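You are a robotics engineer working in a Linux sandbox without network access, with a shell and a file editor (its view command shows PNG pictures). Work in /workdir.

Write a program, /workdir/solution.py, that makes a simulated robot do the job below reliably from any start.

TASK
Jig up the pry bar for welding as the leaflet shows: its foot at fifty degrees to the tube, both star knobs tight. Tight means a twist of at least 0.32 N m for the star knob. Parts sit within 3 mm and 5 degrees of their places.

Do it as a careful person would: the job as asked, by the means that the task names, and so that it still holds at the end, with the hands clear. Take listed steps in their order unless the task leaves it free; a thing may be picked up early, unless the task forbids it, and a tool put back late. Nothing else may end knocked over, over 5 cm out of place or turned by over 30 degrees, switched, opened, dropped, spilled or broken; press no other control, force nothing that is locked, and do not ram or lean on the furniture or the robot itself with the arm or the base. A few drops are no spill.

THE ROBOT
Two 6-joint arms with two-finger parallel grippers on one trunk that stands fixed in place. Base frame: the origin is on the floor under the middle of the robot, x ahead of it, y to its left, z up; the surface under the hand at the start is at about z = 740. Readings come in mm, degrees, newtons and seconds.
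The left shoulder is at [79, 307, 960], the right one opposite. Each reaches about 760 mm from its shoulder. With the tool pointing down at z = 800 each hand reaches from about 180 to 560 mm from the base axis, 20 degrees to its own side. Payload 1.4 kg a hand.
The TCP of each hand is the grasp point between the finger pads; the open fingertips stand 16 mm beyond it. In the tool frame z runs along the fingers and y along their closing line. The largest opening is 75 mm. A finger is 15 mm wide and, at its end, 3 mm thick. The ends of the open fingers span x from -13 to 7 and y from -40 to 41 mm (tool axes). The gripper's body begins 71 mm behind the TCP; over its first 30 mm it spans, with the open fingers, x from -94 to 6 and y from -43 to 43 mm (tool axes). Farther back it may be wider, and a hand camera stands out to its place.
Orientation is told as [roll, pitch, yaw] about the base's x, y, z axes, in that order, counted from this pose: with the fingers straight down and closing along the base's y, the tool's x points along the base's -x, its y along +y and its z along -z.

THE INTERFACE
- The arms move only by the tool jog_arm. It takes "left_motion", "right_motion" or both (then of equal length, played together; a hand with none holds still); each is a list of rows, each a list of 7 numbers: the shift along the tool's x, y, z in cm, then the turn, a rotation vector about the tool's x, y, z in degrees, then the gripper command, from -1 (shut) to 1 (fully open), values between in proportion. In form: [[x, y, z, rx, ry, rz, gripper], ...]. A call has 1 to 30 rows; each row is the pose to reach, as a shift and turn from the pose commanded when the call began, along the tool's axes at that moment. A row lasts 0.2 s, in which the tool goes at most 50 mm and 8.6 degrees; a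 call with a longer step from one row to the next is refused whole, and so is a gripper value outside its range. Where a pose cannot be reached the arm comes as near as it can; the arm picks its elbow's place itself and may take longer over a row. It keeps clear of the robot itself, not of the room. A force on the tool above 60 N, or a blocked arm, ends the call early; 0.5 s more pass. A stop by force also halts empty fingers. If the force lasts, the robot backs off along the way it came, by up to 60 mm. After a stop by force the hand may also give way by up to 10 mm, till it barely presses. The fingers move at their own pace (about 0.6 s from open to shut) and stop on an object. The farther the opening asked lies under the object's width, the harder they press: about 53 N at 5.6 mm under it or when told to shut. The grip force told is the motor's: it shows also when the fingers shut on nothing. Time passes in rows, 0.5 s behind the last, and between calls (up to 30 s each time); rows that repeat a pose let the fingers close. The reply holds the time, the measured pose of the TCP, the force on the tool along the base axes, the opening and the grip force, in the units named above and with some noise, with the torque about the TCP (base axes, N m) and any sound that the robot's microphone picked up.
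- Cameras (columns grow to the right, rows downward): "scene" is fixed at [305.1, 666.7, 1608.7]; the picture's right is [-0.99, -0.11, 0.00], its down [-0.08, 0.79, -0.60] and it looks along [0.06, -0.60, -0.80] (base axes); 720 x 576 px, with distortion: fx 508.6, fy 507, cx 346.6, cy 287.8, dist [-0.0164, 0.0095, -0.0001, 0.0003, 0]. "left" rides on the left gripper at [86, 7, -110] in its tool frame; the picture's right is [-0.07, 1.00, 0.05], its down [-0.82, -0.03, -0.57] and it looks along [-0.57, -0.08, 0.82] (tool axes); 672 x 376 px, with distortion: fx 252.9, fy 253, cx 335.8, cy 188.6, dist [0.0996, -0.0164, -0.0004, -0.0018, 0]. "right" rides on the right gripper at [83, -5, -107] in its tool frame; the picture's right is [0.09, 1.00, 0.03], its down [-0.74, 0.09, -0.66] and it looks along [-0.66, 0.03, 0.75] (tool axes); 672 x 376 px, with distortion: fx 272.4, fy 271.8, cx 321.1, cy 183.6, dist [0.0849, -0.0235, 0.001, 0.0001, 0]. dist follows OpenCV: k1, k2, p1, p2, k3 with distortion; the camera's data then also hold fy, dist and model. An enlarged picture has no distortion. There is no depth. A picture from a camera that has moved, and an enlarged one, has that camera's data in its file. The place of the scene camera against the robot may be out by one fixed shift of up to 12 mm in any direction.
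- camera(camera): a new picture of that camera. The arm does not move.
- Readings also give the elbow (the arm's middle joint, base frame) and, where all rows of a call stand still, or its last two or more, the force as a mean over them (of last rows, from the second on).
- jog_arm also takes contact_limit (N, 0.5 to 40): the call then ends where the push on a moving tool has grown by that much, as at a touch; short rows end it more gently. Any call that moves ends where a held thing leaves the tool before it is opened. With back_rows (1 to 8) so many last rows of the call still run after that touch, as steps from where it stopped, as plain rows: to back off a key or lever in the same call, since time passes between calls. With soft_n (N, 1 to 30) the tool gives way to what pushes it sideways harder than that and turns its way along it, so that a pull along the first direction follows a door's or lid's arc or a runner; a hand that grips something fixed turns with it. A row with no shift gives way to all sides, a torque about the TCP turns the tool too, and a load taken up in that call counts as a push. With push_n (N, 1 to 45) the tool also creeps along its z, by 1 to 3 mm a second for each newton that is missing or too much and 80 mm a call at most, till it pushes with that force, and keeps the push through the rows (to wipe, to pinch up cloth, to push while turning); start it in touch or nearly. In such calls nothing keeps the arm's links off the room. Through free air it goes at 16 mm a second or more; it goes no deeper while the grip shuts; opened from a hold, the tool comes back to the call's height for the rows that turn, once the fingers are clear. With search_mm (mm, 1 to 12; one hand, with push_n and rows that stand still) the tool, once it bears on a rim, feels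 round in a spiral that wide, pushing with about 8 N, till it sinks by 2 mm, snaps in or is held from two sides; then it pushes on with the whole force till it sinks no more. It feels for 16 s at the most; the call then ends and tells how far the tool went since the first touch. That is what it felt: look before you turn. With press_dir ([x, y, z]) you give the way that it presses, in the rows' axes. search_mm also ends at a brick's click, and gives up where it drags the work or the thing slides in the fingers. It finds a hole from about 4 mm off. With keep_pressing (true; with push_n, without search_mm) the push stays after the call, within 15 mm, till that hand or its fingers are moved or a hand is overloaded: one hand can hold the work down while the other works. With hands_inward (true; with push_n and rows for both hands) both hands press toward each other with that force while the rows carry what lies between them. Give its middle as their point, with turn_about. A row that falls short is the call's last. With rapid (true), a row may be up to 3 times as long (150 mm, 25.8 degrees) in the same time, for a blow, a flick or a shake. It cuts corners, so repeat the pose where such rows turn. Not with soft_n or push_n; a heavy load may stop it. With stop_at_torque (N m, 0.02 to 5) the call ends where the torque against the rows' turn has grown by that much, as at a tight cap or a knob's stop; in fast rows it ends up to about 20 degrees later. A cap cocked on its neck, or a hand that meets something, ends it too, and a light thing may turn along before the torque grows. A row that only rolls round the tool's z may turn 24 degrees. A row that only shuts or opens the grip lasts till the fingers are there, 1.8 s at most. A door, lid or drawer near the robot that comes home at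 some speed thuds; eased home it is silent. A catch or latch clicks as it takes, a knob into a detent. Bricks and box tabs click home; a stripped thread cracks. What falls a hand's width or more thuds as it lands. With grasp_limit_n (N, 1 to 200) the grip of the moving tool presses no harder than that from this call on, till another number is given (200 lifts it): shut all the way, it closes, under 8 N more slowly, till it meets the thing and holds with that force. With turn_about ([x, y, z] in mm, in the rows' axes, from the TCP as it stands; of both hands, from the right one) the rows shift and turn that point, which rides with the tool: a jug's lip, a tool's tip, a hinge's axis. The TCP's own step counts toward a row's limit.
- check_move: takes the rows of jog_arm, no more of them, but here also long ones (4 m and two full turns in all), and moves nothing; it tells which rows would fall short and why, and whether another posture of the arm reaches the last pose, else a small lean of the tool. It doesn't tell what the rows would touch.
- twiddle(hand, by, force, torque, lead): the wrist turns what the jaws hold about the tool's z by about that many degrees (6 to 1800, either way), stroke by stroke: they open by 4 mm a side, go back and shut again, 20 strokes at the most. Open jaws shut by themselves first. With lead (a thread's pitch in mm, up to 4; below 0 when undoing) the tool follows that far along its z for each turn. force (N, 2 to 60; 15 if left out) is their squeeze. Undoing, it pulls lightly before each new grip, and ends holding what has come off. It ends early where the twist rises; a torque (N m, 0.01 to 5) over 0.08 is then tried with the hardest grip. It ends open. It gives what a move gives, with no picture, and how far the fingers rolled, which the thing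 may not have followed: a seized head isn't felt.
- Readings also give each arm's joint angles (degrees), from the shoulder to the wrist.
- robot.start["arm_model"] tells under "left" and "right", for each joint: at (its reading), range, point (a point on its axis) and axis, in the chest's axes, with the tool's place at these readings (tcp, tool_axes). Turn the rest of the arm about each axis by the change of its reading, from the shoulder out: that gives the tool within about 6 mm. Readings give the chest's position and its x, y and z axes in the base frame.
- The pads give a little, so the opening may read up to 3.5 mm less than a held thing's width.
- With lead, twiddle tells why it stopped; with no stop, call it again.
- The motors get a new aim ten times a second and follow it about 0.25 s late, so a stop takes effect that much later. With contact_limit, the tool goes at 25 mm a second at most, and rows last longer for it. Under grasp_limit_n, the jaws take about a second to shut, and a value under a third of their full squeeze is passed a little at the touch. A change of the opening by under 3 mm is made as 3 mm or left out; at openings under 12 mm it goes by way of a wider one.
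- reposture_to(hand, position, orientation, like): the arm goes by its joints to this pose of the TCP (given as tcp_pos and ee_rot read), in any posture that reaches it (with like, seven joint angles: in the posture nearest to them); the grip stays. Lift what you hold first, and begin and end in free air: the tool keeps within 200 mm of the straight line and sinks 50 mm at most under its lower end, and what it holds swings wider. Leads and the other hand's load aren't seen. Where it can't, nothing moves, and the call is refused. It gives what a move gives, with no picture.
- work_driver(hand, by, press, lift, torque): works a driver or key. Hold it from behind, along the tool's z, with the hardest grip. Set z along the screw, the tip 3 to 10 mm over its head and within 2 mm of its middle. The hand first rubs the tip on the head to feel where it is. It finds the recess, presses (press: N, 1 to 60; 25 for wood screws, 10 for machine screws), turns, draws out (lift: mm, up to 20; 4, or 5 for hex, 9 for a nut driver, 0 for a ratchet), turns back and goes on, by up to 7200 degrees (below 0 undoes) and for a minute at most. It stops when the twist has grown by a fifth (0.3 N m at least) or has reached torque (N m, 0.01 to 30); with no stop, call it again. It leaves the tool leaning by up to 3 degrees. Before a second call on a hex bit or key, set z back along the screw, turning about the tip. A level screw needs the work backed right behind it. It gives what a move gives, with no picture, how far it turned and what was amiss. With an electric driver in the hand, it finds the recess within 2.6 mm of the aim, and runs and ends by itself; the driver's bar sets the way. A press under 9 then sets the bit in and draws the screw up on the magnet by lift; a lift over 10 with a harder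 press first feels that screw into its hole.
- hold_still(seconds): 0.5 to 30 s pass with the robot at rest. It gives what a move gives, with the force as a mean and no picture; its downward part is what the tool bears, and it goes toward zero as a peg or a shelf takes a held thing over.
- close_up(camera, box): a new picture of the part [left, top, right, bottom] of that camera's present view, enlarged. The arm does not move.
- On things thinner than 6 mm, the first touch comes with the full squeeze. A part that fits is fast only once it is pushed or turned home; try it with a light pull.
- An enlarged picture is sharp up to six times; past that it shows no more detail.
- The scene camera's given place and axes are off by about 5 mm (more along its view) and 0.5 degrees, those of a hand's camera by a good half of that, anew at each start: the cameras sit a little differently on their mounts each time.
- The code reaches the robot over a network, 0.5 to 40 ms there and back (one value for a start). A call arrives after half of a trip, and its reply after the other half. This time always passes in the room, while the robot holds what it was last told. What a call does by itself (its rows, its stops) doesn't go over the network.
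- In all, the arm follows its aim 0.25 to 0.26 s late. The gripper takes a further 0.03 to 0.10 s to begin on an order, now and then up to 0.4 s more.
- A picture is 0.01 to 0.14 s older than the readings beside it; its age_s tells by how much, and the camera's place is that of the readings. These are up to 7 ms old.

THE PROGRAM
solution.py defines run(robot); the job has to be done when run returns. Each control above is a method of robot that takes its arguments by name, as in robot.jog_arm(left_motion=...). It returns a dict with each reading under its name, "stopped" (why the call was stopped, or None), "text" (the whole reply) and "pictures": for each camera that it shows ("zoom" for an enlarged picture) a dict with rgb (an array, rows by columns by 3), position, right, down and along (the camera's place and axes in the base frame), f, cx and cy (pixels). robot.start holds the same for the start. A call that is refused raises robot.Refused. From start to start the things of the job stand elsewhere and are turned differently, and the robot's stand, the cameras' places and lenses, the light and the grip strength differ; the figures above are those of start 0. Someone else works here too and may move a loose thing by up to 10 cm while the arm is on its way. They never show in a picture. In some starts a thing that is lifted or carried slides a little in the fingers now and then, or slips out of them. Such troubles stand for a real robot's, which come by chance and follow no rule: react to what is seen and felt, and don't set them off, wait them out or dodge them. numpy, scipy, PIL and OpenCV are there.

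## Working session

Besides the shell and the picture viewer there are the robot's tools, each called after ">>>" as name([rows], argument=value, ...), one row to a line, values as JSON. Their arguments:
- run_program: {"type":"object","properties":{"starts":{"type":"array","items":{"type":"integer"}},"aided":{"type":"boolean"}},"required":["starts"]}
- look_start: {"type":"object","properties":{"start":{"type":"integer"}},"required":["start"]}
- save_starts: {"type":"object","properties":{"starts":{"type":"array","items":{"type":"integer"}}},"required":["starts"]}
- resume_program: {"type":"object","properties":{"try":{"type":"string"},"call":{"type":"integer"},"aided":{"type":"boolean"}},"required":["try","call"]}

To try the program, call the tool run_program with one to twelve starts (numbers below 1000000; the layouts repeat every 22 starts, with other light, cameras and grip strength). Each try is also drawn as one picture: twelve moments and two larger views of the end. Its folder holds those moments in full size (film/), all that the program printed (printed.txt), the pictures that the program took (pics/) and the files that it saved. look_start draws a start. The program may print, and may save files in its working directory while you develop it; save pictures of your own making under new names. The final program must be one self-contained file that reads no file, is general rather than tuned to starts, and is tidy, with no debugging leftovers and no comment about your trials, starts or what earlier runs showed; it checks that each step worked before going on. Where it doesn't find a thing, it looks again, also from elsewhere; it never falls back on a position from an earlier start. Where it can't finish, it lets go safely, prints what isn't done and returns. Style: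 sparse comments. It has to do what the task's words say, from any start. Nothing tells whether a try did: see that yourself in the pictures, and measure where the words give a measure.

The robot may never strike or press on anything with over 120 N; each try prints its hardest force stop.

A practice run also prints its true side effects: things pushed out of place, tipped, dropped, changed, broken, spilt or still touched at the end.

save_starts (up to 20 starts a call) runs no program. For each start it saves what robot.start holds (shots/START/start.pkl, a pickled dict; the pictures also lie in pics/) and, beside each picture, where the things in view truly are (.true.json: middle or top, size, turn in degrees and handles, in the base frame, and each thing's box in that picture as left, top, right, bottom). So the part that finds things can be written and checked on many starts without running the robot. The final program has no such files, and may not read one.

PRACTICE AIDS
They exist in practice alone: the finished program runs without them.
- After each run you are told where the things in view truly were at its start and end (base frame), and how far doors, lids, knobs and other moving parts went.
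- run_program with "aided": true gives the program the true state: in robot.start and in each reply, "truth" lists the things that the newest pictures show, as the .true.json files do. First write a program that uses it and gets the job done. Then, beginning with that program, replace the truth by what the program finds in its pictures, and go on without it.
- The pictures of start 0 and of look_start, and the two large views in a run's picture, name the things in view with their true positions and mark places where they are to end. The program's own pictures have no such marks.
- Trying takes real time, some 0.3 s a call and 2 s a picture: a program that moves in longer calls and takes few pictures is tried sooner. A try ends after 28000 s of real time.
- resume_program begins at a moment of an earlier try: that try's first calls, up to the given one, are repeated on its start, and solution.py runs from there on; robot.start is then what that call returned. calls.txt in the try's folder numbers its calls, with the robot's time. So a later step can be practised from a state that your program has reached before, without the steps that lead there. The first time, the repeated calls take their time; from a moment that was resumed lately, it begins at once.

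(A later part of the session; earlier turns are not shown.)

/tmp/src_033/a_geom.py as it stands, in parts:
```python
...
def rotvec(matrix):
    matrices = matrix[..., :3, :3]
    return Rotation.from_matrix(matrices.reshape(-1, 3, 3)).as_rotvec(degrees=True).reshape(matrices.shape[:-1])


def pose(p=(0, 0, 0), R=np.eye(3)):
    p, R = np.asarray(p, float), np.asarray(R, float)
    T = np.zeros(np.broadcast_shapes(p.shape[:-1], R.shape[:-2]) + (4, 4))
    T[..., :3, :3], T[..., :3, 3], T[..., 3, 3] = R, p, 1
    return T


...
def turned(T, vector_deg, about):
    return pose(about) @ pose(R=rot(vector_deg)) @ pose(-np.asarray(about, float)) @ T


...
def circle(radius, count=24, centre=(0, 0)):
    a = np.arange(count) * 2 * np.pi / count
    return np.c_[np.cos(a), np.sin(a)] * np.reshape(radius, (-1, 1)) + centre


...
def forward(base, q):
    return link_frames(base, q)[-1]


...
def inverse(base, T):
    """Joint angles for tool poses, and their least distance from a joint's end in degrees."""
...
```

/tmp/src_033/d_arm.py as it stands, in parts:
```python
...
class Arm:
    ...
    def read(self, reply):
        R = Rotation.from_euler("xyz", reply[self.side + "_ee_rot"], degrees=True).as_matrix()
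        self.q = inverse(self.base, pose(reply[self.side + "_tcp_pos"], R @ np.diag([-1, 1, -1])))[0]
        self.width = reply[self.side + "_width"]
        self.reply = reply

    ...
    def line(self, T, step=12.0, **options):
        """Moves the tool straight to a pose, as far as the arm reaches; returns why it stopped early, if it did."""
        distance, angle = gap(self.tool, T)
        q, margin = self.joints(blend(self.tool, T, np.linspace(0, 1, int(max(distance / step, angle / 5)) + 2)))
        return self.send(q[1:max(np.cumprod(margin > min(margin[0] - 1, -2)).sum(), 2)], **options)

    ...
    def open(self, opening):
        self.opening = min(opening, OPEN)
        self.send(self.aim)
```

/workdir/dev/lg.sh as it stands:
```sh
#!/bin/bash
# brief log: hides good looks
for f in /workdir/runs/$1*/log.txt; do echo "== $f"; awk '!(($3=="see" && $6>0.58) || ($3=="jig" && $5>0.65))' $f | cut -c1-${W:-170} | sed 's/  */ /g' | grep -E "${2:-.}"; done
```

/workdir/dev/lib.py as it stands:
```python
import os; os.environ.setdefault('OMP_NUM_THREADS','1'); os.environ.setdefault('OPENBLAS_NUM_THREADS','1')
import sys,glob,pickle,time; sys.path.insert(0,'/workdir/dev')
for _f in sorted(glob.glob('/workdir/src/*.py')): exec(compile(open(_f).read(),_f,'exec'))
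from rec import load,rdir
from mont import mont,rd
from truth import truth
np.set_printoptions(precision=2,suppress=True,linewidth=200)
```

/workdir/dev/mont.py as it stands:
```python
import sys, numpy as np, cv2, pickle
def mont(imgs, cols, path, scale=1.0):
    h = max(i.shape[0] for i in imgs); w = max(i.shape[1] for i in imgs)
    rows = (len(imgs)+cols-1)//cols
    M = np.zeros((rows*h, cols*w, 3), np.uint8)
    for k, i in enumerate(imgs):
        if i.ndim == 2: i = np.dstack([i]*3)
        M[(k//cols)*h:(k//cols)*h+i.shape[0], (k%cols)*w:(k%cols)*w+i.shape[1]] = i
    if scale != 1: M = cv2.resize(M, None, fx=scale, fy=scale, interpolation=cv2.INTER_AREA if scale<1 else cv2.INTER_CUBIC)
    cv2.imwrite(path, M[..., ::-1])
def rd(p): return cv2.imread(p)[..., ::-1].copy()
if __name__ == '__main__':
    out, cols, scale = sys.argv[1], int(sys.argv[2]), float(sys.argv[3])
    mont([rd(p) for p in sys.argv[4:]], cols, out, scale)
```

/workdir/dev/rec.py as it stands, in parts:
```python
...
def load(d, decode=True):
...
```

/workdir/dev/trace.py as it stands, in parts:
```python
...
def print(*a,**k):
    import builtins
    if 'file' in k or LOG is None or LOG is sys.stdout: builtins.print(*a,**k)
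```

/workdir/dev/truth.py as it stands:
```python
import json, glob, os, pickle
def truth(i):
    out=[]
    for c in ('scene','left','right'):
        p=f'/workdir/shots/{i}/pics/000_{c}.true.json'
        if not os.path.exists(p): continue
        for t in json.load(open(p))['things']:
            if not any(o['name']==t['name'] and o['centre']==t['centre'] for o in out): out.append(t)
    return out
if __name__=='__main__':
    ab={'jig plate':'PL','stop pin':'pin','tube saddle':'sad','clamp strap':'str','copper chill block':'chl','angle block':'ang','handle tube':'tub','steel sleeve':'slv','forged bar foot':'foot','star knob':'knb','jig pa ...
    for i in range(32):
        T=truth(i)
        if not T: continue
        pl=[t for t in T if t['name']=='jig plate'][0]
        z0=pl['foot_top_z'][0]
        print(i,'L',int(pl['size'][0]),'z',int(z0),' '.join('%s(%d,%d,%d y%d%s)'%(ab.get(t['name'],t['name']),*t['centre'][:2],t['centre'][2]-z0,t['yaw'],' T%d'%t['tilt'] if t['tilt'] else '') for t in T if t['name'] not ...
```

```bash
cd /workdir && W=140 dev/lg.sh 033 '[A-Z]{3}|>|File|Error' | grep -v "TIGHT\|twist\|stop_at_torque\|torque against" | cut -c1-140
```

```text
== /workdir/runs/033_start44/log.txt
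 95 174 STOCK boards 2 missing []
 670 733 MISFIT sleeve 2.9 mm 0.4 deg [-2.7 0.8 0.4] E[-1.3 -1.8 1.3] t0/0
 674 736 TROUBLE the sleeve lies otherwise than it seemed
 723 780 MISFIT sleeve 4.6 mm 1.4 deg [ 4.6 0.2 -0.8] E[ 0.1 -0.1 0. ] t1/0
 735 799 MISFIT sleeve 4.7 mm 0.5 deg [ 4.5 0.3 -0.9] E[ 0.1 0.1 -0.1] t0/0
 735 799 TROUBLE the sleeve sits 4.7 mm and 0.5 degrees off
 749 820 MISFIT tube 4.3 mm 1.4 deg [ 4.2 0.8 -0.1] E[ 1. -0.3 0.2] t1/0
 808 858 CRASH DEV LIMIT
 808 858 END cpu 123 mem 386 9 0
== /workdir/runs/033_start46/log.txt
 95 160 STOCK boards 2 missing []
 647 682 TROUBLE something keeps the fingers from the strap
 865 993 > l stopped in row 23 (left hand): the torque grew by the amount asked; the commanded pose is now the measured one
 870 1004 > l stopped in row 2 (left hand): the torque grew by the amount asked; the commanded pose is now the measured one
 871 1010 > l stopped in row 16 (left hand): the torque grew by the amount asked; the commanded pose is now the measured one
 932 1164 > l stopped in row 23 (left hand): the torque grew by the amount asked; the commanded pose is now the measured one
 937 1175 > l stopped in row 3 (left hand): the torque grew by the amount asked; the commanded pose is now the measured one
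 938 1180 > l stopped in row 11 (left hand): the torque grew by the amount asked; the commanded pose is now the measured one
 950 1189 END cpu 136 mem 275 14 2
== /workdir/runs/033_start49/log.txt
 103 211 LOOKED [685. 291. 769.] 40 missing []
 103 211 STOCK boards 1 missing []
 347 457 TROUBLE something keeps the fingers from the pin
 399 509 > l stopped in row 4 (left hand): the held thing left the tool; the commanded pose is now the measured one
 400 510 TROUBLE the pin is not where it was
 420 549 LOOKED [ 593. -111. 838.] 114 missing []
 452 580 BLOCKED 14.1/-4.3 12.1/-2.8 11.7/0.2 11.6/3.4 11.5/3.3 11.1/2.9 [ 4.5 -2.9 11.1] [1.7, -0.6, 2.7]
 476 598 BLOCKED 12.6/-3.1 11.1/-1.1 11.6/2.7 11.5/2.5 11.9/2.9 [ 5.9 -5.2 11.9] [11.9, -4.3, 0.5]
 495 613 BLOCKED 12.2/-3.3 9.7/-2.4 8.8/0.2 9.0/0.5 8.9/0.3 [-0.9 0.1 8.9] [1.9, -0.8, 6.6]
 515 630 BLOCKED 12.2/-4.2 12.1/-0.8 11.3/1.8 10.9/4.8 11.6/5.4 11.7/5.5 [ 6.6 -4.4 11.7] [8.0, -3.5, 3.2]
 595 695 TROUBLE something keeps the fingers from the tube
 609 705 TROUBLE something keeps the fingers from the tube
 884 957 > r stopped in row 4 (right hand): the held thing left the tool; the commanded pose is now the measured one
 885 958 TROUBLE the strap is not where it was
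 906 999 LOOKED [ 573. -286. 819.] 125 missing []
1078 1160 BLOCKED 7.1/0.3 5.4/2.1 4.4/4.5 3.6/7.0 4.7/8.1 4.6/8.0 [-4.4 6.6 4.6] [-4.1, 1.9, 4.1]
1097 1176 BLOCKED 5.6/-1.1 5.1/1.8 4.6/3.9 4.8/4.1 4.9/4.2 [-1.5 3.5 4.9] [8.2, -3.2, 4.0]
1249 1451 > l stopped in row 10 (left hand): the torque grew by the amount asked; the commanded pose is now the measured one
1254 1460 > l stopped in row 2 (left hand): the torque grew by the amount asked; the commanded pose is now the measured one
1255 1464 > l stopped in row 9 (left hand): the torque grew by the amount asked; the commanded pose is now the measured one
1355 1691 > l stopped in row 11 (left hand): the torque grew by the amount asked; the commanded pose is now the measured one
1356 1694 > l stopped in row 11 (left hand): the torque grew by the amount asked; the commanded pose is now the measured one
1365 1698 CRASH DEV LIMIT
1365 1698 END cpu 208 mem 443 14 2
== /workdir/runs/033_start50/log.txt
 50 102 CRASH Traceback (most recent call last):
 File "/workdir/src/e_room.py", line 133, in choose_berth
ValueError: attempt to get argmin of an empty sequence
 50 102 END cpu 12 mem 162 0 0
== /workdir/runs/033_start51/log.txt
 98 170 STOCK boards 2 missing []
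 219 289 BLOCKED 14.6/-4.1 10.8/-4.3 9.7/-2.0 8.3/0.2 8.3/0.3 8.3/0.2 7.6/3.0 [1.1 0.7 7.6] [-3.8, -3.9, 5.8]
 236 305 BLOCKED 13.5/-8.9 16.0/-3.1 9.7/-5.8 8.1/-3.8 7.3/-1.1 7.4/-1.0 7.2/-1.2 [-0.6 -0.2 7.2] [-9.5, -9.9, 2.7]
 280 343 TROUBLE something keeps the fingers from the pin
 326 388 TROUBLE the pin is not where it was
 346 424 LOOKED [ 422. -140. 752.] 114 missing []
 549 620 > l stopped in row 1 (left hand): the held thing left the tool; the commanded pose is now the measured one
 550 621 TROUBLE the tube is not where it was
 570 653 LOOKED [540. 451. 787.] 170 missing []
 676 740 BLOCKED 20.8/0.0 16.9/-0.4 15.0/1.3 14.5/4.3 14.7/4.5 14.5/4.3 [-1.2 -1.1 14.5] [6.6, -1.3, 7.6]
 834 884 TROUBLE something keeps the fingers from the strap
1013 1059 TROUBLE something keeps the fingers from the knob
1070 1111 TROUBLE something keeps the fingers from the knob
1084 1122 TROUBLE something keeps the fingers from the knob
1199 1365 > l stopped in row 11 (left hand): the torque grew by the amount asked; the commanded pose is now the measured one
1200 1372 > l stopped in row 15 (left hand): the torque grew by the amount asked; the commanded pose is now the measured one
1209 1376 MISFIT knob 3.9 mm 4.2 deg [-1.5 -2.1 2.9] E[-1.9 4.2 3.3] t4/0
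1211 1381 PLATE MOVED 4.4 mm 1.27 deg
1306 1613 > l stopped in row 10 (left hand): the torque grew by the amount asked; the commanded pose is now the measured one
1307 1619 > l stopped in row 12 (left hand): the torque grew by the amount asked; the commanded pose is now the measured one
1319 1630 END cpu 170 mem 312 14 2
== /workdir/runs/033_start55/log.txt
 91 147 STOCK boards 2 missing []
 272 338 TROUBLE something keeps the fingers from the pin
 324 389 TROUBLE something keeps the fingers from the pin
 389 450 PLATE MOVED 0.3 mm 0.18 deg
 621 665 PLATE MOVED 0.4 mm 0.17 deg
 705 739 TROUBLE something keeps the fingers from the strap
1010 1172 > r stopped in row 18 (right hand): the torque grew by the amount asked; the commanded pose is now the measured on
1011 1176 > r stopped in row 12 (right hand): the torque grew by the amount asked; the commanded pose is now the measured on
1096 1377 > l stopped in row 7 (left hand): the torque grew by the amount asked; the commanded pose is now the measured one
1097 1382 > l stopped in row 10 (left hand): the torque grew by the amount asked; the commanded pose is now the measured one
1109 1393 END cpu 150 mem 387 14 2
== /workdir/runs/033_start57/log.txt
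 104 210 LOOKED [535. 441. 766.] 40 missing []
 104 210 STOCK boards 2 missing []
 492 555 TROUBLE the sleeve is not where it was
 512 596 LOOKED [475. 385. 766.] 109 missing []
 552 640 BLOCKED 19.8/0.6 16.6/0.9 13.8/1.6 10.2/1.5 6.7/1.5 4.7/2.9 3.8/5.5 3.7/6.1 3.9/6.2 3.9/6.3 [-1. -3.4 4. ] [6.5, -0.1, 2.6]
 571 658 BLOCKED 27.8/0.5 24.0/0.2 22.1/1.7 18.9/2.0 16.3/2.9 10.8/0.9 8.1/1.7 4.1/1.2 3.3/3.1 4.1/3.7 3.9/3.6 [-1.2 -3. 3.9] [7.8, -0.
 597 681 BLOCKED 20.4/0.1 17.0/0.2 13.3/0.0 10.1/0.4 6.5/0.3 5.1/2.3 5.1/5.7 4.8/6.5 5.0/6.6 5.2/6.8 [-0.5 -5.4 5.3] [5.9, 0.2, 3.7]
 619 701 BLOCKED 22.0/0.0 19.4/0.9 18.9/3.8 13.7/2.2 10.1/2.1 6.1/1.6 4.3/3.3 4.1/6.1 4.3/6.2 4.2/6.1 [-2.6 -3.3 4.2] [4.8, -0.5, 4.1]
 637 718 BLOCKED 20.6/-0.5 19.5/1.8 19.2/4.9 18.7/7.8 18.3/7.3 18.8/7.8 [-2.7 -5.2 18.9] [5.8, -0.6, 4.8]
 638 719 TROUBLE the sleeve does not go into its place
 659 739 BLOCKED 24.7/1.2 21.2/1.2 18.1/1.6 14.3/1.3 11.4/1.9 6.6/0.6 5.0/2.5 4.1/5.0 4.0/6.2 4.3/6.4 4.4/6.5 [-1.2 -5.2 4.4] [6.1, -0.8
 682 760 BLOCKED 22.0/1.2 19.3/1.9 16.4/2.5 11.4/1.1 8.4/1.6 4.9/1.5 3.9/4.0 4.5/4.5 4.6/4.6 [-1.7 -3.1 4.6] [8.7, -0.7, 2.9]
 703 779 BLOCKED 20.7/0.2 18.0/1.0 18.0/4.4 17.2/7.0 16.6/9.8 17.0/10.2 16.8/9.9 [-3.6 -7.7 16.8] [7.9, 0.7, 6.0]
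 730 801 MISFIT sleeve 3.0 mm 0.7 deg [2.3 1.2 1.6] E[-1.4 -0.3 2.7] t1/0
 742 816 MISFIT sleeve 4.0 mm 0.1 deg [ 3.8 0.9 -0.7] E[ 0.1 -0.6 0.4] t0/0
 742 816 TROUBLE the sleeve sits 4.0 mm and 0.1 degrees off
 742 816 CRASH DEV LIMIT
 742 816 END cpu 130 mem 359 8 0
== /workdir/runs/033_start58/log.txt
 97 165 STOCK boards 2 missing []
 152 275 TROUBLE something keeps the fingers from the saddle
 166 301 TROUBLE something keeps the fingers from the saddle
 178 327 TROUBLE something keeps the fingers from the saddle
 178 327 CRASH DEV LIMIT
 178 327 END cpu 113 mem 277 1 0
== /workdir/runs/033_start59/log.txt
 92 145 STOCK boards 2 missing []
 151 215 TROUBLE something keeps the fingers from the saddle
 283 329 TROUBLE something keeps the fingers from the pin
 423 467 > r heard: thud | stopped in row 9 (right hand): the held thing left the tool; the commanded pose is now the measured one
 424 468 TROUBLE the block is not where it was
 444 510 LOOKED [553. 100. 898.] 126 missing []
 540 599 TROUBLE the left arm finds no free path
 540 599 TROUBLE the left arm finds no free path
 948 1016 TROUBLE something keeps the fingers from the knob
1055 1247 > r stopped in row 6 (right hand): the torque grew by the amount asked; the commanded pose is now the measured one
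1056 1253 > r stopped in row 15 (right hand): the torque grew by the amount asked; the commanded pose is now the measured on
1144 1457 > r stopped in row 14 (right hand): the torque grew by the amount asked; the commanded pose is now the measured on
1145 1461 > r stopped in row 8 (right hand): the torque grew by the amount asked; the commanded pose is now the measured one
1155 1465 PLATE MOVED 0.5 mm 0.15 deg
1157 1472 END cpu 176 mem 338 14 2
== /workdir/runs/033_start62/log.txt
 111 221 LOOKED [ 294. -175. 768.] 45 missing ['sleeve']
 126 262 LOOKED [687. 245. 764.] 40 missing []
 126 262 STOCK boards 2 missing []
 280 404 BLOCKED 13.9/-1.2 10.9/-0.8 10.6/2.3 9.7/4.8 9.2/7.8 9.2/7.7 9.4/7.9 [ 0.8 -1.6 9.4] [-6.7, 3.6, 5.1]
 301 422 BLOCKED 13.8/-2.2 11.4/-1.1 10.9/1.9 10.2/4.5 10.7/4.9 9.4/7.1 9.7/7.4 [ 0.2 -0.4 9.8] [-11.1, 5.8, 10.0]
 723 814 TROUBLE something keeps the fingers from the strap
 772 857 MISFIT strap 2.9 mm 1.7 deg [0.2 0.8 2.8] E[ 0.9 0.9 -0.2] t2/2
 784 877 MISFIT strap 3.5 mm 2.5 deg [-0.2 0. 3.5] E[0.5 0.2 0.5] t2/2
 784 877 TROUBLE the strap sits 3.5 mm and 2.5 degrees off
1012 1101 LOOKED [813. 240. 764.] 81 missing []
1012 1101 TROUBLE no knob can be brought to its place
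1013 1101 DRAG left knob [811. 241. 765.]
1031 1137 LOOKED [741. 247. 766.] 81 missing []
1031 1137 TROUBLE no knob can be brought to its place
1170 1397 > l stopped in row 5 (left hand): the torque grew by the amount asked; the commanded pose is now the measured one
1171 1402 > l stopped in row 11 (left hand): the torque grew by the amount asked; the commanded pose is now the measured one
1264 1615 > l stopped in row 4 (left hand): the torque grew by the amount asked; the commanded pose is now the measured one
1265 1618 > l stopped in row 7 (left hand): the torque grew by the amount asked; the commanded pose is now the measured one
1277 1628 END cpu 194 mem 335 14 2
== /workdir/runs/033_start64/log.txt
 92 167 STOCK boards 2 missing []
 174 271 BLOCKED 13.1/-4.7 10.0/-4.3 9.2/-1.7 8.0/0.3 7.7/-0.0 8.0/0.3 [-0.4 2. 8. ] [-4.9, 2.4, 10.5]
 191 286 BLOCKED 20.1/-4.4 16.2/-4.8 13.5/-4.0 9.8/-4.2 9.0/-1.6 9.0/-1.7 8.7/-2.0 [-0.4 0.2 8.8] [-3.0, -0.1, 9.0]
 679 746 TROUBLE something keeps the fingers from the strap
 692 757 TROUBLE something keeps the fingers from the strap
 704 767 TROUBLE something keeps the fingers from the strap
 704 767 CRASH DEV LIMIT
 704 767 END cpu 109 mem 280 10 0
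== /workdir/runs/033_start67/log.txt
 93 170 STOCK boards 2 missing []
 468 535 MISFIT tube 2.5 mm 1.4 deg [2.5 0.2 0.4] E[ 5.3 -0.8 0.6] t1/0
 541 600 > l heard: thud | stopped in row 8 (left hand): the held thing left the tool; the commanded pose is now the measured one
 542 602 TROUBLE the foot is not where it was
 562 643 LOOKED [270. 249. 916.] 134 missing []
 590 675 > l stopped in row 4 (left hand): the held thing left the tool; the commanded pose is now the measured one
 591 676 TROUBLE the foot is not where it was
 611 716 LOOKED [289. 225. 842.] 134 missing []
 630 745 TROUBLE the foot is not where it was
 650 788 LOOKED [268. 239. 750.] 134 missing []
 650 788 CRASH DEV LIMIT
 650 788 END cpu 140 mem 486 9 0
```

```bash
cd /workdir && cat dev/lag.py; cat dev/tr.py; for p in "58 140 152" "64 668 680" "46 636 647" "59 138 151" "55 260 272" "51 1002 1013"; do set -- $p; echo "== $1"; awk -v a=$2 -v b=$3 '$1>=a && $1<=b' runs/033_start$1/log.txt | cut -c1-170 | sed 's/  */ /g'; done
```

```text
"""lag.py RUN_startX side from to: lag of an arm behind its commanded pose"""
exec(open('/workdir/dev/lib.py').read())
L=load('/workdir/runs/'+sys.argv[1],False); s=sys.argv[2]; rng=[tuple(map(int,a.split('-'))) for a in sys.argv[3:]]
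base=np.array([60,300 if s=='left' else -300,round(L[0][2]['chest position'][2])])
def P(r):
    R=Rotation.from_euler('xyz',r[s+'_ee_rot'],degrees=True).as_matrix(); return pose(r[s+'_tcp_pos'],R@np.diag([-1,1,-1]))
cmd=P(L[0][2])
for i,(n,k,r) in enumerate(L):
    if n=='jog_arm' and isinstance(r,dict):
        own=s+'_motion' in k
        if own: m=np.array(k[s+'_motion'][-1]); cmd=cmd@pose(m[:3]*10,rot(m[3:6]))
        if any(a<=i<=b for a,b in rng): print(' '.join(str((i,'own' if own else 'oth',P(r)[:3,3].round(),'lag',(P(r)[:3,3]-cmd[:3,3]).round(1),'q',inverse(base,cmd)[0].round(),(inverse(base,P(r))[0]-inverse(base,cmd)[0]).round(1),r[s+'_force'],r[s+'_width'])).replace('array','').replace(',','').replace("'",'').replace('(','').replace(')','').split()))
        if own and r['stopped']: cmd=P(r)
"""tr.py RUNDIR name from to : truth of a thing in the plate's frame whenever it changes."""
import sys; sys.path.insert(0,'/workdir/dev')
from rec import load
import numpy as np, glob
L=load(glob.glob('/workdir/runs/'+sys.argv[1]+'*')[0],False); last={}
for i in range(int(sys.argv[3]),min(int(sys.argv[4])+1,len(L))):
    n,k,r=L[i]
    if not isinstance(r,dict): continue
    for nm in sys.argv[2].split(','):
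        s=' '.join('%s y%d t%d z%d'%(np.int32(t['centre']),t['yaw'],t['tilt'],t['foot_top_z'][0]) for t in r.get('truth',[]) if nm in t['name'])
        if s and s!=last.get(nm): print(i,nm,s); last[nm]=s
== 58
 140 244 pick saddle right cost 1.0 lean 0 [ 448. -466. 754.] [-7. 23. 20.] [1. 0. 0.]
 144 267 see saddle r 0.73 [0.7 0.7] d [ 1. 1.6 -0.4] [-0.5 0.6 -0.4] sc 3.2 L E[-2.3 0.9 0.6] t90/90
 147 269 see saddle r 0.72 [0.8 0.7] d [-0.5 -0.2 -0.5] [-0.4 -0.2 -0.1] sc 4.3 L E[-1.8 0.9 1.1] t90/90
 152 275 TROUBLE something keeps the fingers from the saddle
== 64
 668 733 see sleeve l 0.90 [0.9 1. 0.9 0.9] d [0.2 2.8 1. ] [ 1.6 -0.6 5.6] sc 0.1 S E[0.5 1. 0.4] t0/0
 668 733 misfit sleeve 1.7 mm 0.3 deg [-1.5 -0.3 -0.6] E[0.5 1. 0.4] t0/0
 668 733 pick strap left cost 4.1 lean 55 [665. -39. 768.] [-0. 5. 48.] [-0. 0.5 -0.9]
 672 740 see strap l 0.72 [0.7 0.8] d [-0.3 0.8 0.9] [ 0.2 -0.2 -0.2] sc 4.1 L E[-1.1 -0.5 0.5] t26/26
 675 742 see strap l 0.72 [0.8 0.7] d [ 1. 0.2 -0.5] [0.1 0.4 0.1] sc 7.8 L E[-0.1 -0.7 -0.1] t26/26
 679 746 TROUBLE something keeps the fingers from the strap
 680 746 pick strap left cost 4.8 lean 55 [665. -38. 767.] [ -0. -16. 51.] [-0. 0.5 -0.9]
== 46
 639 675 see strap r 0.62 [0.7 0.5] d [ 3.2 2.9 -2.8] [ 0.3 0.6 -0.2] sc 5.2 L E[-4. -3.2 0.3] t15/15
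 642 677 see strap r 0.61 [0.6 0.6] d [-6.7 0.9 -1.4] [ 1. -3. -0.3] sc 6.1 L E[-4.2 2.1 4.9] t18/15
 647 682 TROUBLE something keeps the fingers from the strap
== 59
 141 207 see saddle r 0.72 [0.8 0.7] d [ 0.5 0.7 -1.9] [-0.2 0.4 -0.1] sc 4.1 L E[0.2 0.3 0.6] t28/28
 144 208 see saddle r 0.71 [0.8 0.7] d [-0.3 -2.6 0.8] [0. 0.1 0.2] sc 2.7 L E[-2.4 1. -0.1] t29/28
 151 215 TROUBLE something keeps the fingers from the saddle
== 55
 264 331 see pin l 0.68 [0.7 0.7] d [ 1.7 -0.5 -1.5] [-0.2 0.6 1.2] sc 2.4 L E[3.8 0. 0.4] t0/0
 267 332 see pin l 0.66 [0.7 0.7] d [-1.8 0.4 -0.2] [-0. 0.2 0.2] sc 3.2 L E[1.9 0.2 0.6] t0/0
 272 338 TROUBLE something keeps the fingers from the pin
== 51
1005 1052 see knob l 0.65 [0.7 0.7] d [0.4 0.1 0.2] [0.2 0.7 0.1] sc 4.7 L E[-0.6 -0.1 -0.7] t0/0
1008 1054 see knob l 0.62 [0.6 0.6] d [-1. -0.2 -0.3] [0.2 0.2 0.1] sc 2.0 L E[-1.5 -0.5 -0.4] t1/0
1013 1059 TROUBLE something keeps the fingers from the knob
```

```bash
cd /workdir && python3 dev/lag.py 033_start58 right 141-152; python3 dev/lag.py 033_start64 left 669-679;  python3 dev/lag.py 033_start55 left 261-272;  python3 dev/lag.py 033_start51 left 1002-1013; python3 dev/mont.py /tmp/m.png 2 0.8 runs/033_start58/o/0147_saddle.jpg runs/033_start64/o/0675_strap.jpg runs/033_start55/o/0267_pin.jpg runs/033_start51/o/1008_knob.jpg runs/033_start59/o/0144_saddle.jpg runs/033_start46/o/0642_strap.jpg
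```

```text
141 own [448. 57. 836.] lag [-1.5 -1. -1.2] q [ 43. 64. 39. 64. -6. -34.] [ 0. -0.8 1.8 -1. 0.1 0.1] [-2.6 -2.7 -1.3] 32.6
142 own [ 473. -477. 824.] lag [0.7 0.9 0.9] q [-27. 52. 66. 62. 3. 50.] [ 0. -0.1 0. -0.1 -0.4 -0.4] [1.4 -1.3 1.2] 32.6
145 own [ 472. -477. 779.] lag [-0.3 0.5 1.6] q [-27. 55. 69. 54. 2. 50.] [ 0.1 -0.2 0. 0.2 0.1 -0. ] [-0.4 0.0 0.7] 32.6
148 own [ 469. -476. 769.] lag [-3.1 2. 16.3] q [-27. 58. 71. 50. 2. 50.] [-0.2 -2. -0.1 2.6 -0.8 -0.1] [1.1 -3.3 26.2] 32.6
149 own [ 468. -475. 764.] lag [-6. 3.7 19.4] q [-27. 59. 71. 49. 2. 50.] [-0.3 -1.9 -0.7 4.3 -1.2 -0.2] [-2.0 -2.5 30.5] 32.8
150 own [ 468. -474. 763.] lag [-9. 6. 25.1] q [-27. 59. 71. 47. 3. 50.] [-0.4 -2.3 -1.2 6.3 -1.7 -0.2] [1.4 -6.2 38.2] 32.8
151 own [ 468. -474. 763.] lag [-9. 6. 25.1] q [-27. 59. 71. 47. 3. 50.] [-0.4 -2.3 -1.2 6.3 -1.7 -0.2] [1.9 -6.5 37.4] 32.8
152 own [ 469. -474. 806.] lag [ 0.7 1.8 -2.4] q [-27. 53. 66. 61. 1. 50.] [ 0.2 0.2 0.2 -0.4 -0.2 0.2] [0.8 0.1 -1.9] 32.6
669 own [471. 304. 867.] lag [-0.3 0.5 -1.4] q [ 3. 29. 93. 56. 19. 107.] [ 0. 0.4 -0.3 0.3 -0. -0.3] [1.7 -1.2 0.1] 46.9
670 own [592. -46. 836.] lag [-0.5 1.6 1. ] q [-40. 59. 64. 6. -31. -22.] [ 0.1 -0.2 -0.2 0.9 0.3 0.3] [-2.1 1.4 1.1] 46.9
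673 own [632. -49. 807.] lag [0.7 0.3 1.5] q [-37. 72. 47. 10. -29. -20.] [ 0. -0.3 0.6 -0.6 -0.1 -0.4] [-10.2 7.3 1.2] 46.9
676 own [647. -50. 797.] lag [ 1.4 -0.3 2.4] q [-36. 79. 35. 15. -28. -19.] [-0. 0.3 -1. 0.5 -0.3 -0.3] [-11.5 7.1 3.0] 46.9
677 own [643. -47. 788.] lag [-0.8 2. -3.5] q [-36. 78. 36. 14. -28. -19.] [ 0.1 0.5 -0.5 0.7 -0.2 -0.2] [7.2 -6.6 -2.2] 46.9
678 own [643. -47. 788.] lag [-0.8 2. -3.6] q [-36. 78. 36. 14. -28. -19.] [ 0. 0.6 -0.7 0.9 -0.3 -0.2] [8.8 -6.7 -2.2] 46.9
679 own [606. -44. 810.] lag [-0.5 1.7 -4.1] q [-39. 65. 58. 8. -30. -21.] [0.2 0.3 0.1 0.1 0.4 0.4] [7.5 -6.0 -2.5] 46.9
261 own [ 172. 522. 1070.] lag [ 1.9 0.3 -0.5] q [ 58. -13. 96. 77. 0. 33.] [-0.3 0.1 0.1 -0.3 -0. -0.4] [1.6 1.5 3.1] 45.0
262 own [ 254. -147. 850.] lag [0.5 1. 0.4] q [-69. 63. 38. 75. 0. 33.] [ 0.1 -0.3 0.4 -0.1 0.1 -0. ] [-4.2 10.4 -1.8] 45.0
265 own [ 250. -147. 815.] lag [-0.1 -0.8 1.4] q [-70. 63. 47. 67. -0. 33.] [ 0.1 -0.1 -0.2 0.1 0.4 -0.2] [-1.0 2.8 1.3] 45.0
268 own [ 248. -148. 780.] lag [-0.9 0.7 0.4] q [-70. 66. 49. 62. -0. 33.] [ 0.1 -0.8 1.4 -0.9 0.5 -0.3] [1.3 -2.6 0.7] 45.0
269 own [ 249. -150. 780.] lag [-0.8 -0.4 0.2] q [-70. 66. 48. 62. -0. 33.] [ 0.1 -0.6 1.1 -0.9 0.4 -0.3] [-3.0 8.1 0.6] 45.0
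270 own [ 247. -146. 776.] lag [-2.5 1.7 -3.2] q [-70. 65. 49. 62. -0. 33.] [-0. -0.4 1.4 -0.9 0.5 -0.3] [1.5 -3.5 -2.2] 45.0
271 own [ 247. -146. 777.] lag [-2.5 1.4 -3. ] q [-70. 65. 49. 62. -0. 33.] [-0.1 -0.4 1.4 -0.9 0.4 -0.2] [0.6 0.2 -0.8] 45.0
272 own [ 247. -145. 819.] lag [-1.6 0.7 -2.8] q [-70. 63. 45. 69. -0. 33.] [-0.1 -0. 0.7 -0.4 -0. -0.1] [0.9 0.0 -2.6] 45.0
1002 own [563. 168. 836.] lag [-0.6 -0.6 -4.5] q [-15. 58. 50. 56. -3. -10.] [-0.1 0.2 0.6 -0.6 0.1 0.2] [-4.2 1.2 -0.4] 58.3
1003 own [573. 385. 839.] lag [-1.1 -0.7 -1.1] q [ 14. 61. 44. 74. -2. -105.] [-0.1 -0.5 1.1 -0.7 -0.2 0.5] [-9.3 -1.8 -0.3] 58.3
1006 own [575. 388. 791.] lag [-2.4 0.6 1.1] q [ 14. 66. 47. 67. -1. -104.] [-0. -1. 1.5 -0.6 -0.5 -0. ] [0.0 -0.8 0.5] 58.3
1009 own [575. 387. 772.] lag [-2.4 -0.8 -2. ] q [ 14. 66. 49. 64. -1. -104.] [-0.2 -0.3 1. -0.4 -0.5 -0.3] [-5.8 -0.9 0.1] 58.3
1010 own [579. 389. 776.] lag [-0. -0.1 -0.5] q [ 14. 67. 47. 65. -1. -104.] [-0.2 -0.3 0.7 -0.6 -0.5 -0.2] [-8.4 -2.6 0.3] 58.3
1011 own [575. 388. 770.] lag [-2.1 -0.4 -4.4] q [ 14. 66. 49. 64. -1. -104.] [-0.1 0.1 0.7 -0.4 -0.5 -0.2] [8.8 1.6 -1.8] 58.3
1012 own [575. 388. 770.] lag [-2.1 -0.4 -4.4] q [ 14. 66. 49. 64. -1. -104.] [-0.1 0.3 0.4 -0.1 -0.4 -0.2] [8.6 0.8 -1.5] 58.3
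1013 own [574. 387. 812.] lag [-0.5 -0.2 -2.9] q [ 14. 64. 45. 71. -1. -104.] [-0. 0.1 0.5 -0.4 -0.1 -0. ] [-4.7 -0.4 -1.1] 58.3
```

View /tmp/m.png

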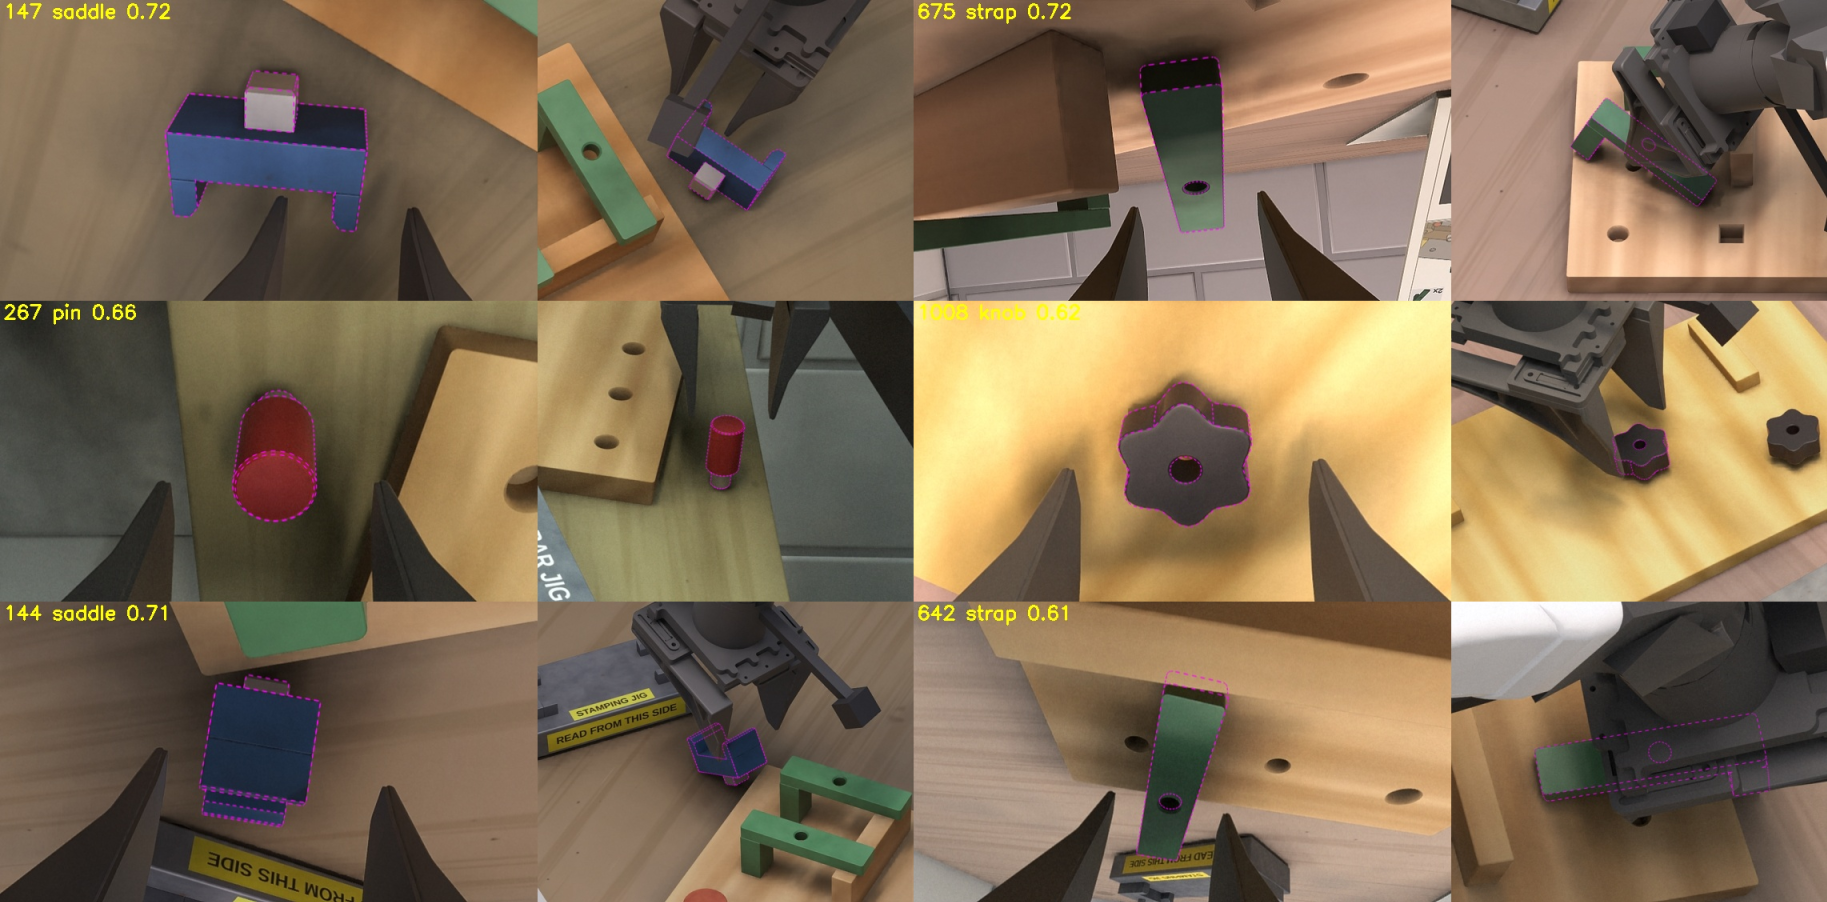

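```bash
cd /workdir/dev && cat > jl.py <<'E'
exec(open('/workdir/dev/lib.py').read())
import glob
out=[]
for d in sorted(glob.glob('/workdir/runs/033_*')):
    L=load(d,False)
    for s in ('left','right'):
        base=np.array([60,300 if s=='left' else -300,round(L[0][2]['chest position'][2])])
        def P(r):
            R=Rotation.from_euler('xyz',r[s+'_ee_rot'],degrees=True).as_matrix(); return pose(r[s+'_tcp_pos'],R@np.diag([-1,1,-1]))
        cmd=P(L[0][2]); cur=cmd
        for i,(n,k,r) in enumerate(L):
            if n=='jog_arm' and isinstance(r,dict):
                if s+'_motion' in k:
                    m=np.array(k[s+'_motion'][-1]); new=cmd@pose(m[:3]*10,rot(m[3:6]))
                    out.append(np.r_[int(d[-2:]),s=='left',i,len(k[s+'_motion']),r[s+'_width'],m[6],inverse(base,np.array([cmd,cur,new,P(r)]))[0].ravel()])
                    cmd=P(r) if r['stopped'] else new
                cur=P(r)
np.save('/tmp/jl.npy',np.array(out))
E
python3 jl.py; python3 - <<'E'
import numpy as np, cv2
D=np.load('/tmp/jl.npy'); print(D.shape)
ims=[]
for run,side in ((55,1),(51,1),(64,1),(59,0)):
    d=D[(D[:,0]==run)&(D[:,1]==side)]; c0,q0,c1,q1=[d[:,6+6*k:12+6*k] for k in range(4)]
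    row=[]
    for j in range(5):
        im=np.full((240,360,3),255,np.uint8); cv2.line(im,(0,120),(360,120),(200,200,200)); cv2.line(im,(180,0),(180,240),(200,200,200)); cv2.rectangle(im,(120,60),(240,180),(220,220,220)); cv2.rectangle(im,(0,0),(359,239),0)
        for x,y,e,g in zip((c1-q0)[:,j],(c1-q1)[:,j],c1[:,2],d[:,5]):
            cv2.circle(im,(int(180+60*np.clip(x,-2.9,2.9)),int(120-60*y)),1,(0,0,255) if e<52 else (0,160,0) if e<75 else (255,0,0),-1)
        row.append(im)
    ims.append(np.hstack(row))
cv2.imwrite('/tmp/m.png',np.vstack(ims))
E
```

```text
(6102, 30)
```

View /tmp/m.png

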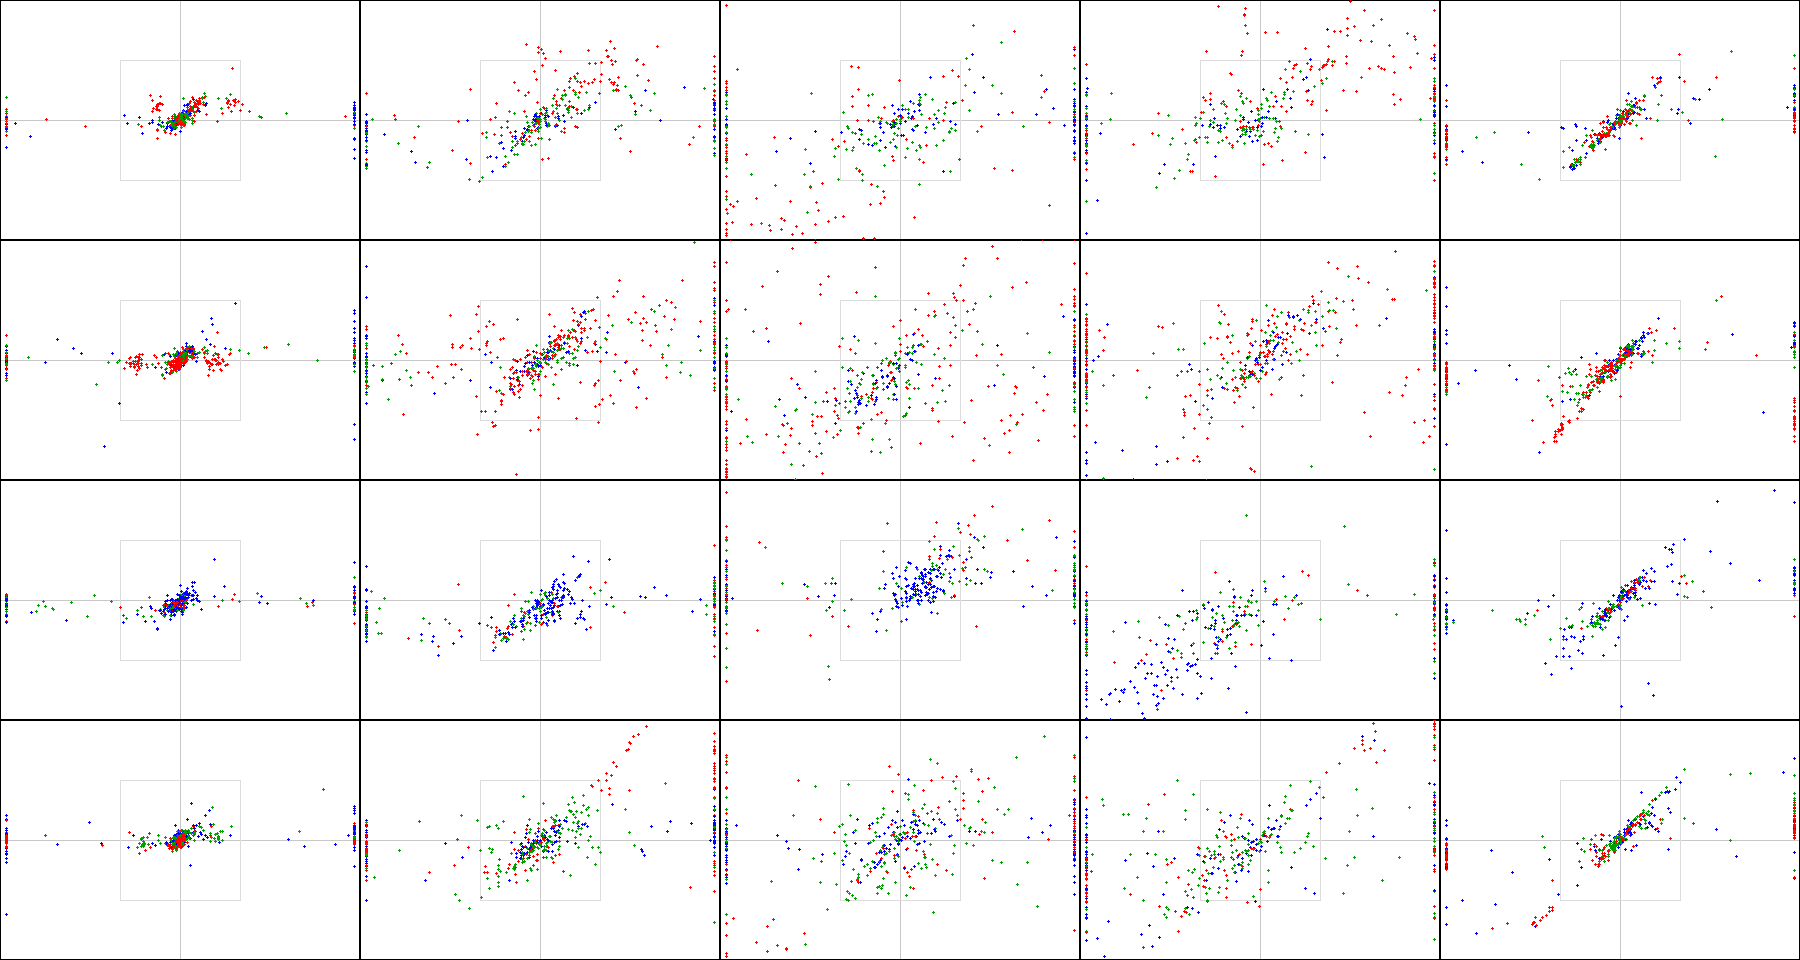

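```bash
cd /workdir/dev && cat > jl2.py <<'E'
exec(open('/workdir/dev/lib.py').read())
D=np.load('/tmp/jl.npy')
for run in np.unique(D[:,0]):
  for side in (1,0):
    d=D[(D[:,0]==run)&(D[:,1]==side)&(D[:,2]<130)]
    c0,q0,c1,q1=[d[:,6+6*k:12+6*k] for k in range(4)]
    base=np.array([60,600*side-300,960]); C,Q=forward(base,c1),forward(base,q1); S=forward(base,c0[0])
    r=rotvec(Q@inv(C)); R=np.median(r,0); res=(Q-turned(C,R,S[:3,3]))[:,:3,3]
    print(int(run),side,len(d),'start tilt',rotvec(S[:3,:3]@np.diag([-1,1,-1])).round(1),'D',R.round(1),res.mean(0).round(1),'rms',np.sqrt(((Q-C)[:,:3,3]**2).mean(0)).round(1),'->',res.std(0).round(1))
E
python3 jl2.py | sed 's/  */ /g'
```

```text
44 1 23 start tilt [ 0.6 -0.1 0.4] D [-0.1 0. -0.1] [ 0.2 -0.1 -0.8] rms [0.8 0.9 1.1] -> [0.8 0.9 1.1]
44 0 37 start tilt [-0.4 0.2 -0.2] D [-0.1 -0.2 0.1] [ 0.6 -0.6 -0.1] rms [0.9 1.1 1.2] -> [0.9 1. 1.2]
46 1 40 start tilt [0.5 0.2 0.3] D [0.2 0. 0. ] [-0.4 0.1 0.6] rms [1.1 1.8 2.1] -> [1.1 1.4 2.2]
46 0 22 start tilt [-0.3 0.5 -0.1] D [-0.2 0. 0. ] [-0.3 -0. 0.9] rms [1.3 1.4 1.6] -> [1.2 1.4 1.5]
49 1 26 start tilt [0.5 0. 0.4] D [-0.1 0.2 0. ] [-0.2 -0.1 -0.2] rms [1.1 1. 1.1] -> [1. 1. 1.2]
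49 0 35 start tilt [-0.5 0.1 -0.3] D [-0. -0. -0.1] [-0.4 -0.3 0.1] rms [1.5 0.9 1.4] -> [1.5 0.8 1.4]
50 1 12 start tilt [ 0.3 -0.2 -0.3] D [-0.4 0.2 0. ] [ 0.1 -0.2 0.4] rms [0.6 0.8 1.2] -> [0.6 1.3 1.2]
50 0 11 start tilt [-0.4 0.4 -0.3] D [-0.3 -0.1 -0.1] [-0.2 -0.2 1.2] rms [0.9 0.8 2.1] -> [1. 1. 2.1]
51 1 24 start tilt [0.4 0. 0.2] D [ 0. 0. -0.] [0.4 0.1 0.3] rms [0.9 1. 1.7] -> [0.9 1. 1.7]
51 0 38 start tilt [-0.7 0.1 -0.3] D [-0. 0.2 0. ] [-0.7 -0.2 -0.4] rms [2.5 1.2 2.4] -> [2.1 1.2 2.2]
55 1 20 start tilt [0.4 0.2 0.3] D [ 0.2 0. -0.1] [-0.2 0.1 0.2] rms [1.3 0.8 1.6] -> [1.2 0.8 1.6]
55 0 40 start tilt [-0.5 0.1 -0.3] D [-0.1 0.2 0.1] [-0.4 -0.5 0.7] rms [1.9 1.3 1.4] -> [1.5 1.2 1.2]
57 1 27 start tilt [0.4 0.1 0.2] D [-0. 0.1 0.1] [-0.2 0.1 -0.2] rms [1.4 1.1 1.3] -> [1.4 1.1 1.3]
57 0 33 start tilt [-0.6 0.1 -0.2] D [-0.2 0.1 -0.1] [-0.9 0.3 0.8] rms [1.7 1.1 2. ] -> [1.6 1.2 1.9]
58 1 25 start tilt [0.5 0. 0.4] D [-0.1 -0. -0. ] [-0.4 0.3 -0.8] rms [1.2 0.9 1.6] -> [1.1 0.9 1.6]
58 0 36 start tilt [-0.4 0.2 -0.3] D [-0.1 0.1 0.1] [-0.6 -0. 0. ] rms [2.1 1. 1.8] -> [1.4 0.9 1.6]
59 1 20 start tilt [0.5 0. 0.3] D [-0.1 0.1 0.1] [-0.5 -0.1 -0.6] rms [1.2 1.4 1.6] -> [1.1 1.5 1.7]
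59 0 40 start tilt [-0.3 0.3 -0.3] D [-0.1 0.1 0.1] [-0.4 -0.3 0.5] rms [2.1 1.2 1.8] -> [1.7 1.1 1.5]
62 1 33 start tilt [0.4 0.2 0.3] D [0.1 0.1 0. ] [ 0.1 -0.4 0.4] rms [1.2 0.8 1.5] -> [1.1 0.8 1.6]
62 0 30 start tilt [ 0.3 -0.1 0.3] D [-0.1 -0. -0. ] [-0.1 -0.4 0.3] rms [1.1 1.1 1.4] -> [1.2 1. 1.4]
64 1 44 start tilt [0.5 0.2 0.3] D [-0.2 0.2 -0.2] [ 1.2 0.7 -0.8] rms [1.2 1.5 1.8] -> [1.3 1.5 1.7]
64 0 19 start tilt [-0.3 0.3 -0.2] D [-0.1 -0. -0.1] [-0.5 -0.5 -0.2] rms [1.1 1.1 1.7] -> [1.2 0.9 1.5]
67 1 41 start tilt [-0.2 0.1 -0.2] D [ 0.1 -0. -0. ] [ 0.4 -0.2 -0.9] rms [1.5 0.9 1.4] -> [1.3 1. 1.2]
67 0 20 start tilt [-0.4 0.3 -0.3] D [-0.1 0.2 -0.1] [-0.4 -0.2 0.7] rms [1.3 1.2 1.8] -> [1.2 1.3 1.8]
```

```bash
cd /workdir/dev && cat > jl3.py <<'E'
exec(open('/workdir/dev/lib.py').read())
D=np.load('/tmp/jl.npy'); ims=[]
for run,side in ((55,1),(51,1),(64,1),(59,0)):
    d=D[(D[:,0]==run)&(D[:,1]==side)]
    c0,q0,c1,q1=[d[:,6+6*k:12+6*k] for k in range(4)]
    base=np.array([60,600*side-300,960]); C,Q=forward(base,c1),forward(base,q1)
    r=rotvec(Q@inv(C)); p=(Q-C)[:,:3,3]; big=np.abs(c1-c0).max(1)>10
    for v,k in ((r,30),(p,7)):
        im=np.full((130,1800,3),255,np.uint8); cv2.line(im,(0,65),(1800,65),(150,150,150)); cv2.line(im,(0,0),(1800,0),0)
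        for i in np.flatnonzero(big): cv2.line(im,(int(i*4),0),(int(i*4),130),(225,225,225))
        for j,c in enumerate(((0,0,255),(0,160,0),(255,0,0))): cv2.polylines(im,[np.int32(np.c_[np.arange(len(v))*4,65-k*v[:,j]])],False,c)
        for i in range(0,len(d),25): cv2.putText(im,str(int(d[i,2])),(i*4,12),0,.4,0)
        ims.append(im)
cv2.imwrite('/tmp/m.png',np.vstack(ims))
E
python3 jl3.py
```

```text
(no output)
```

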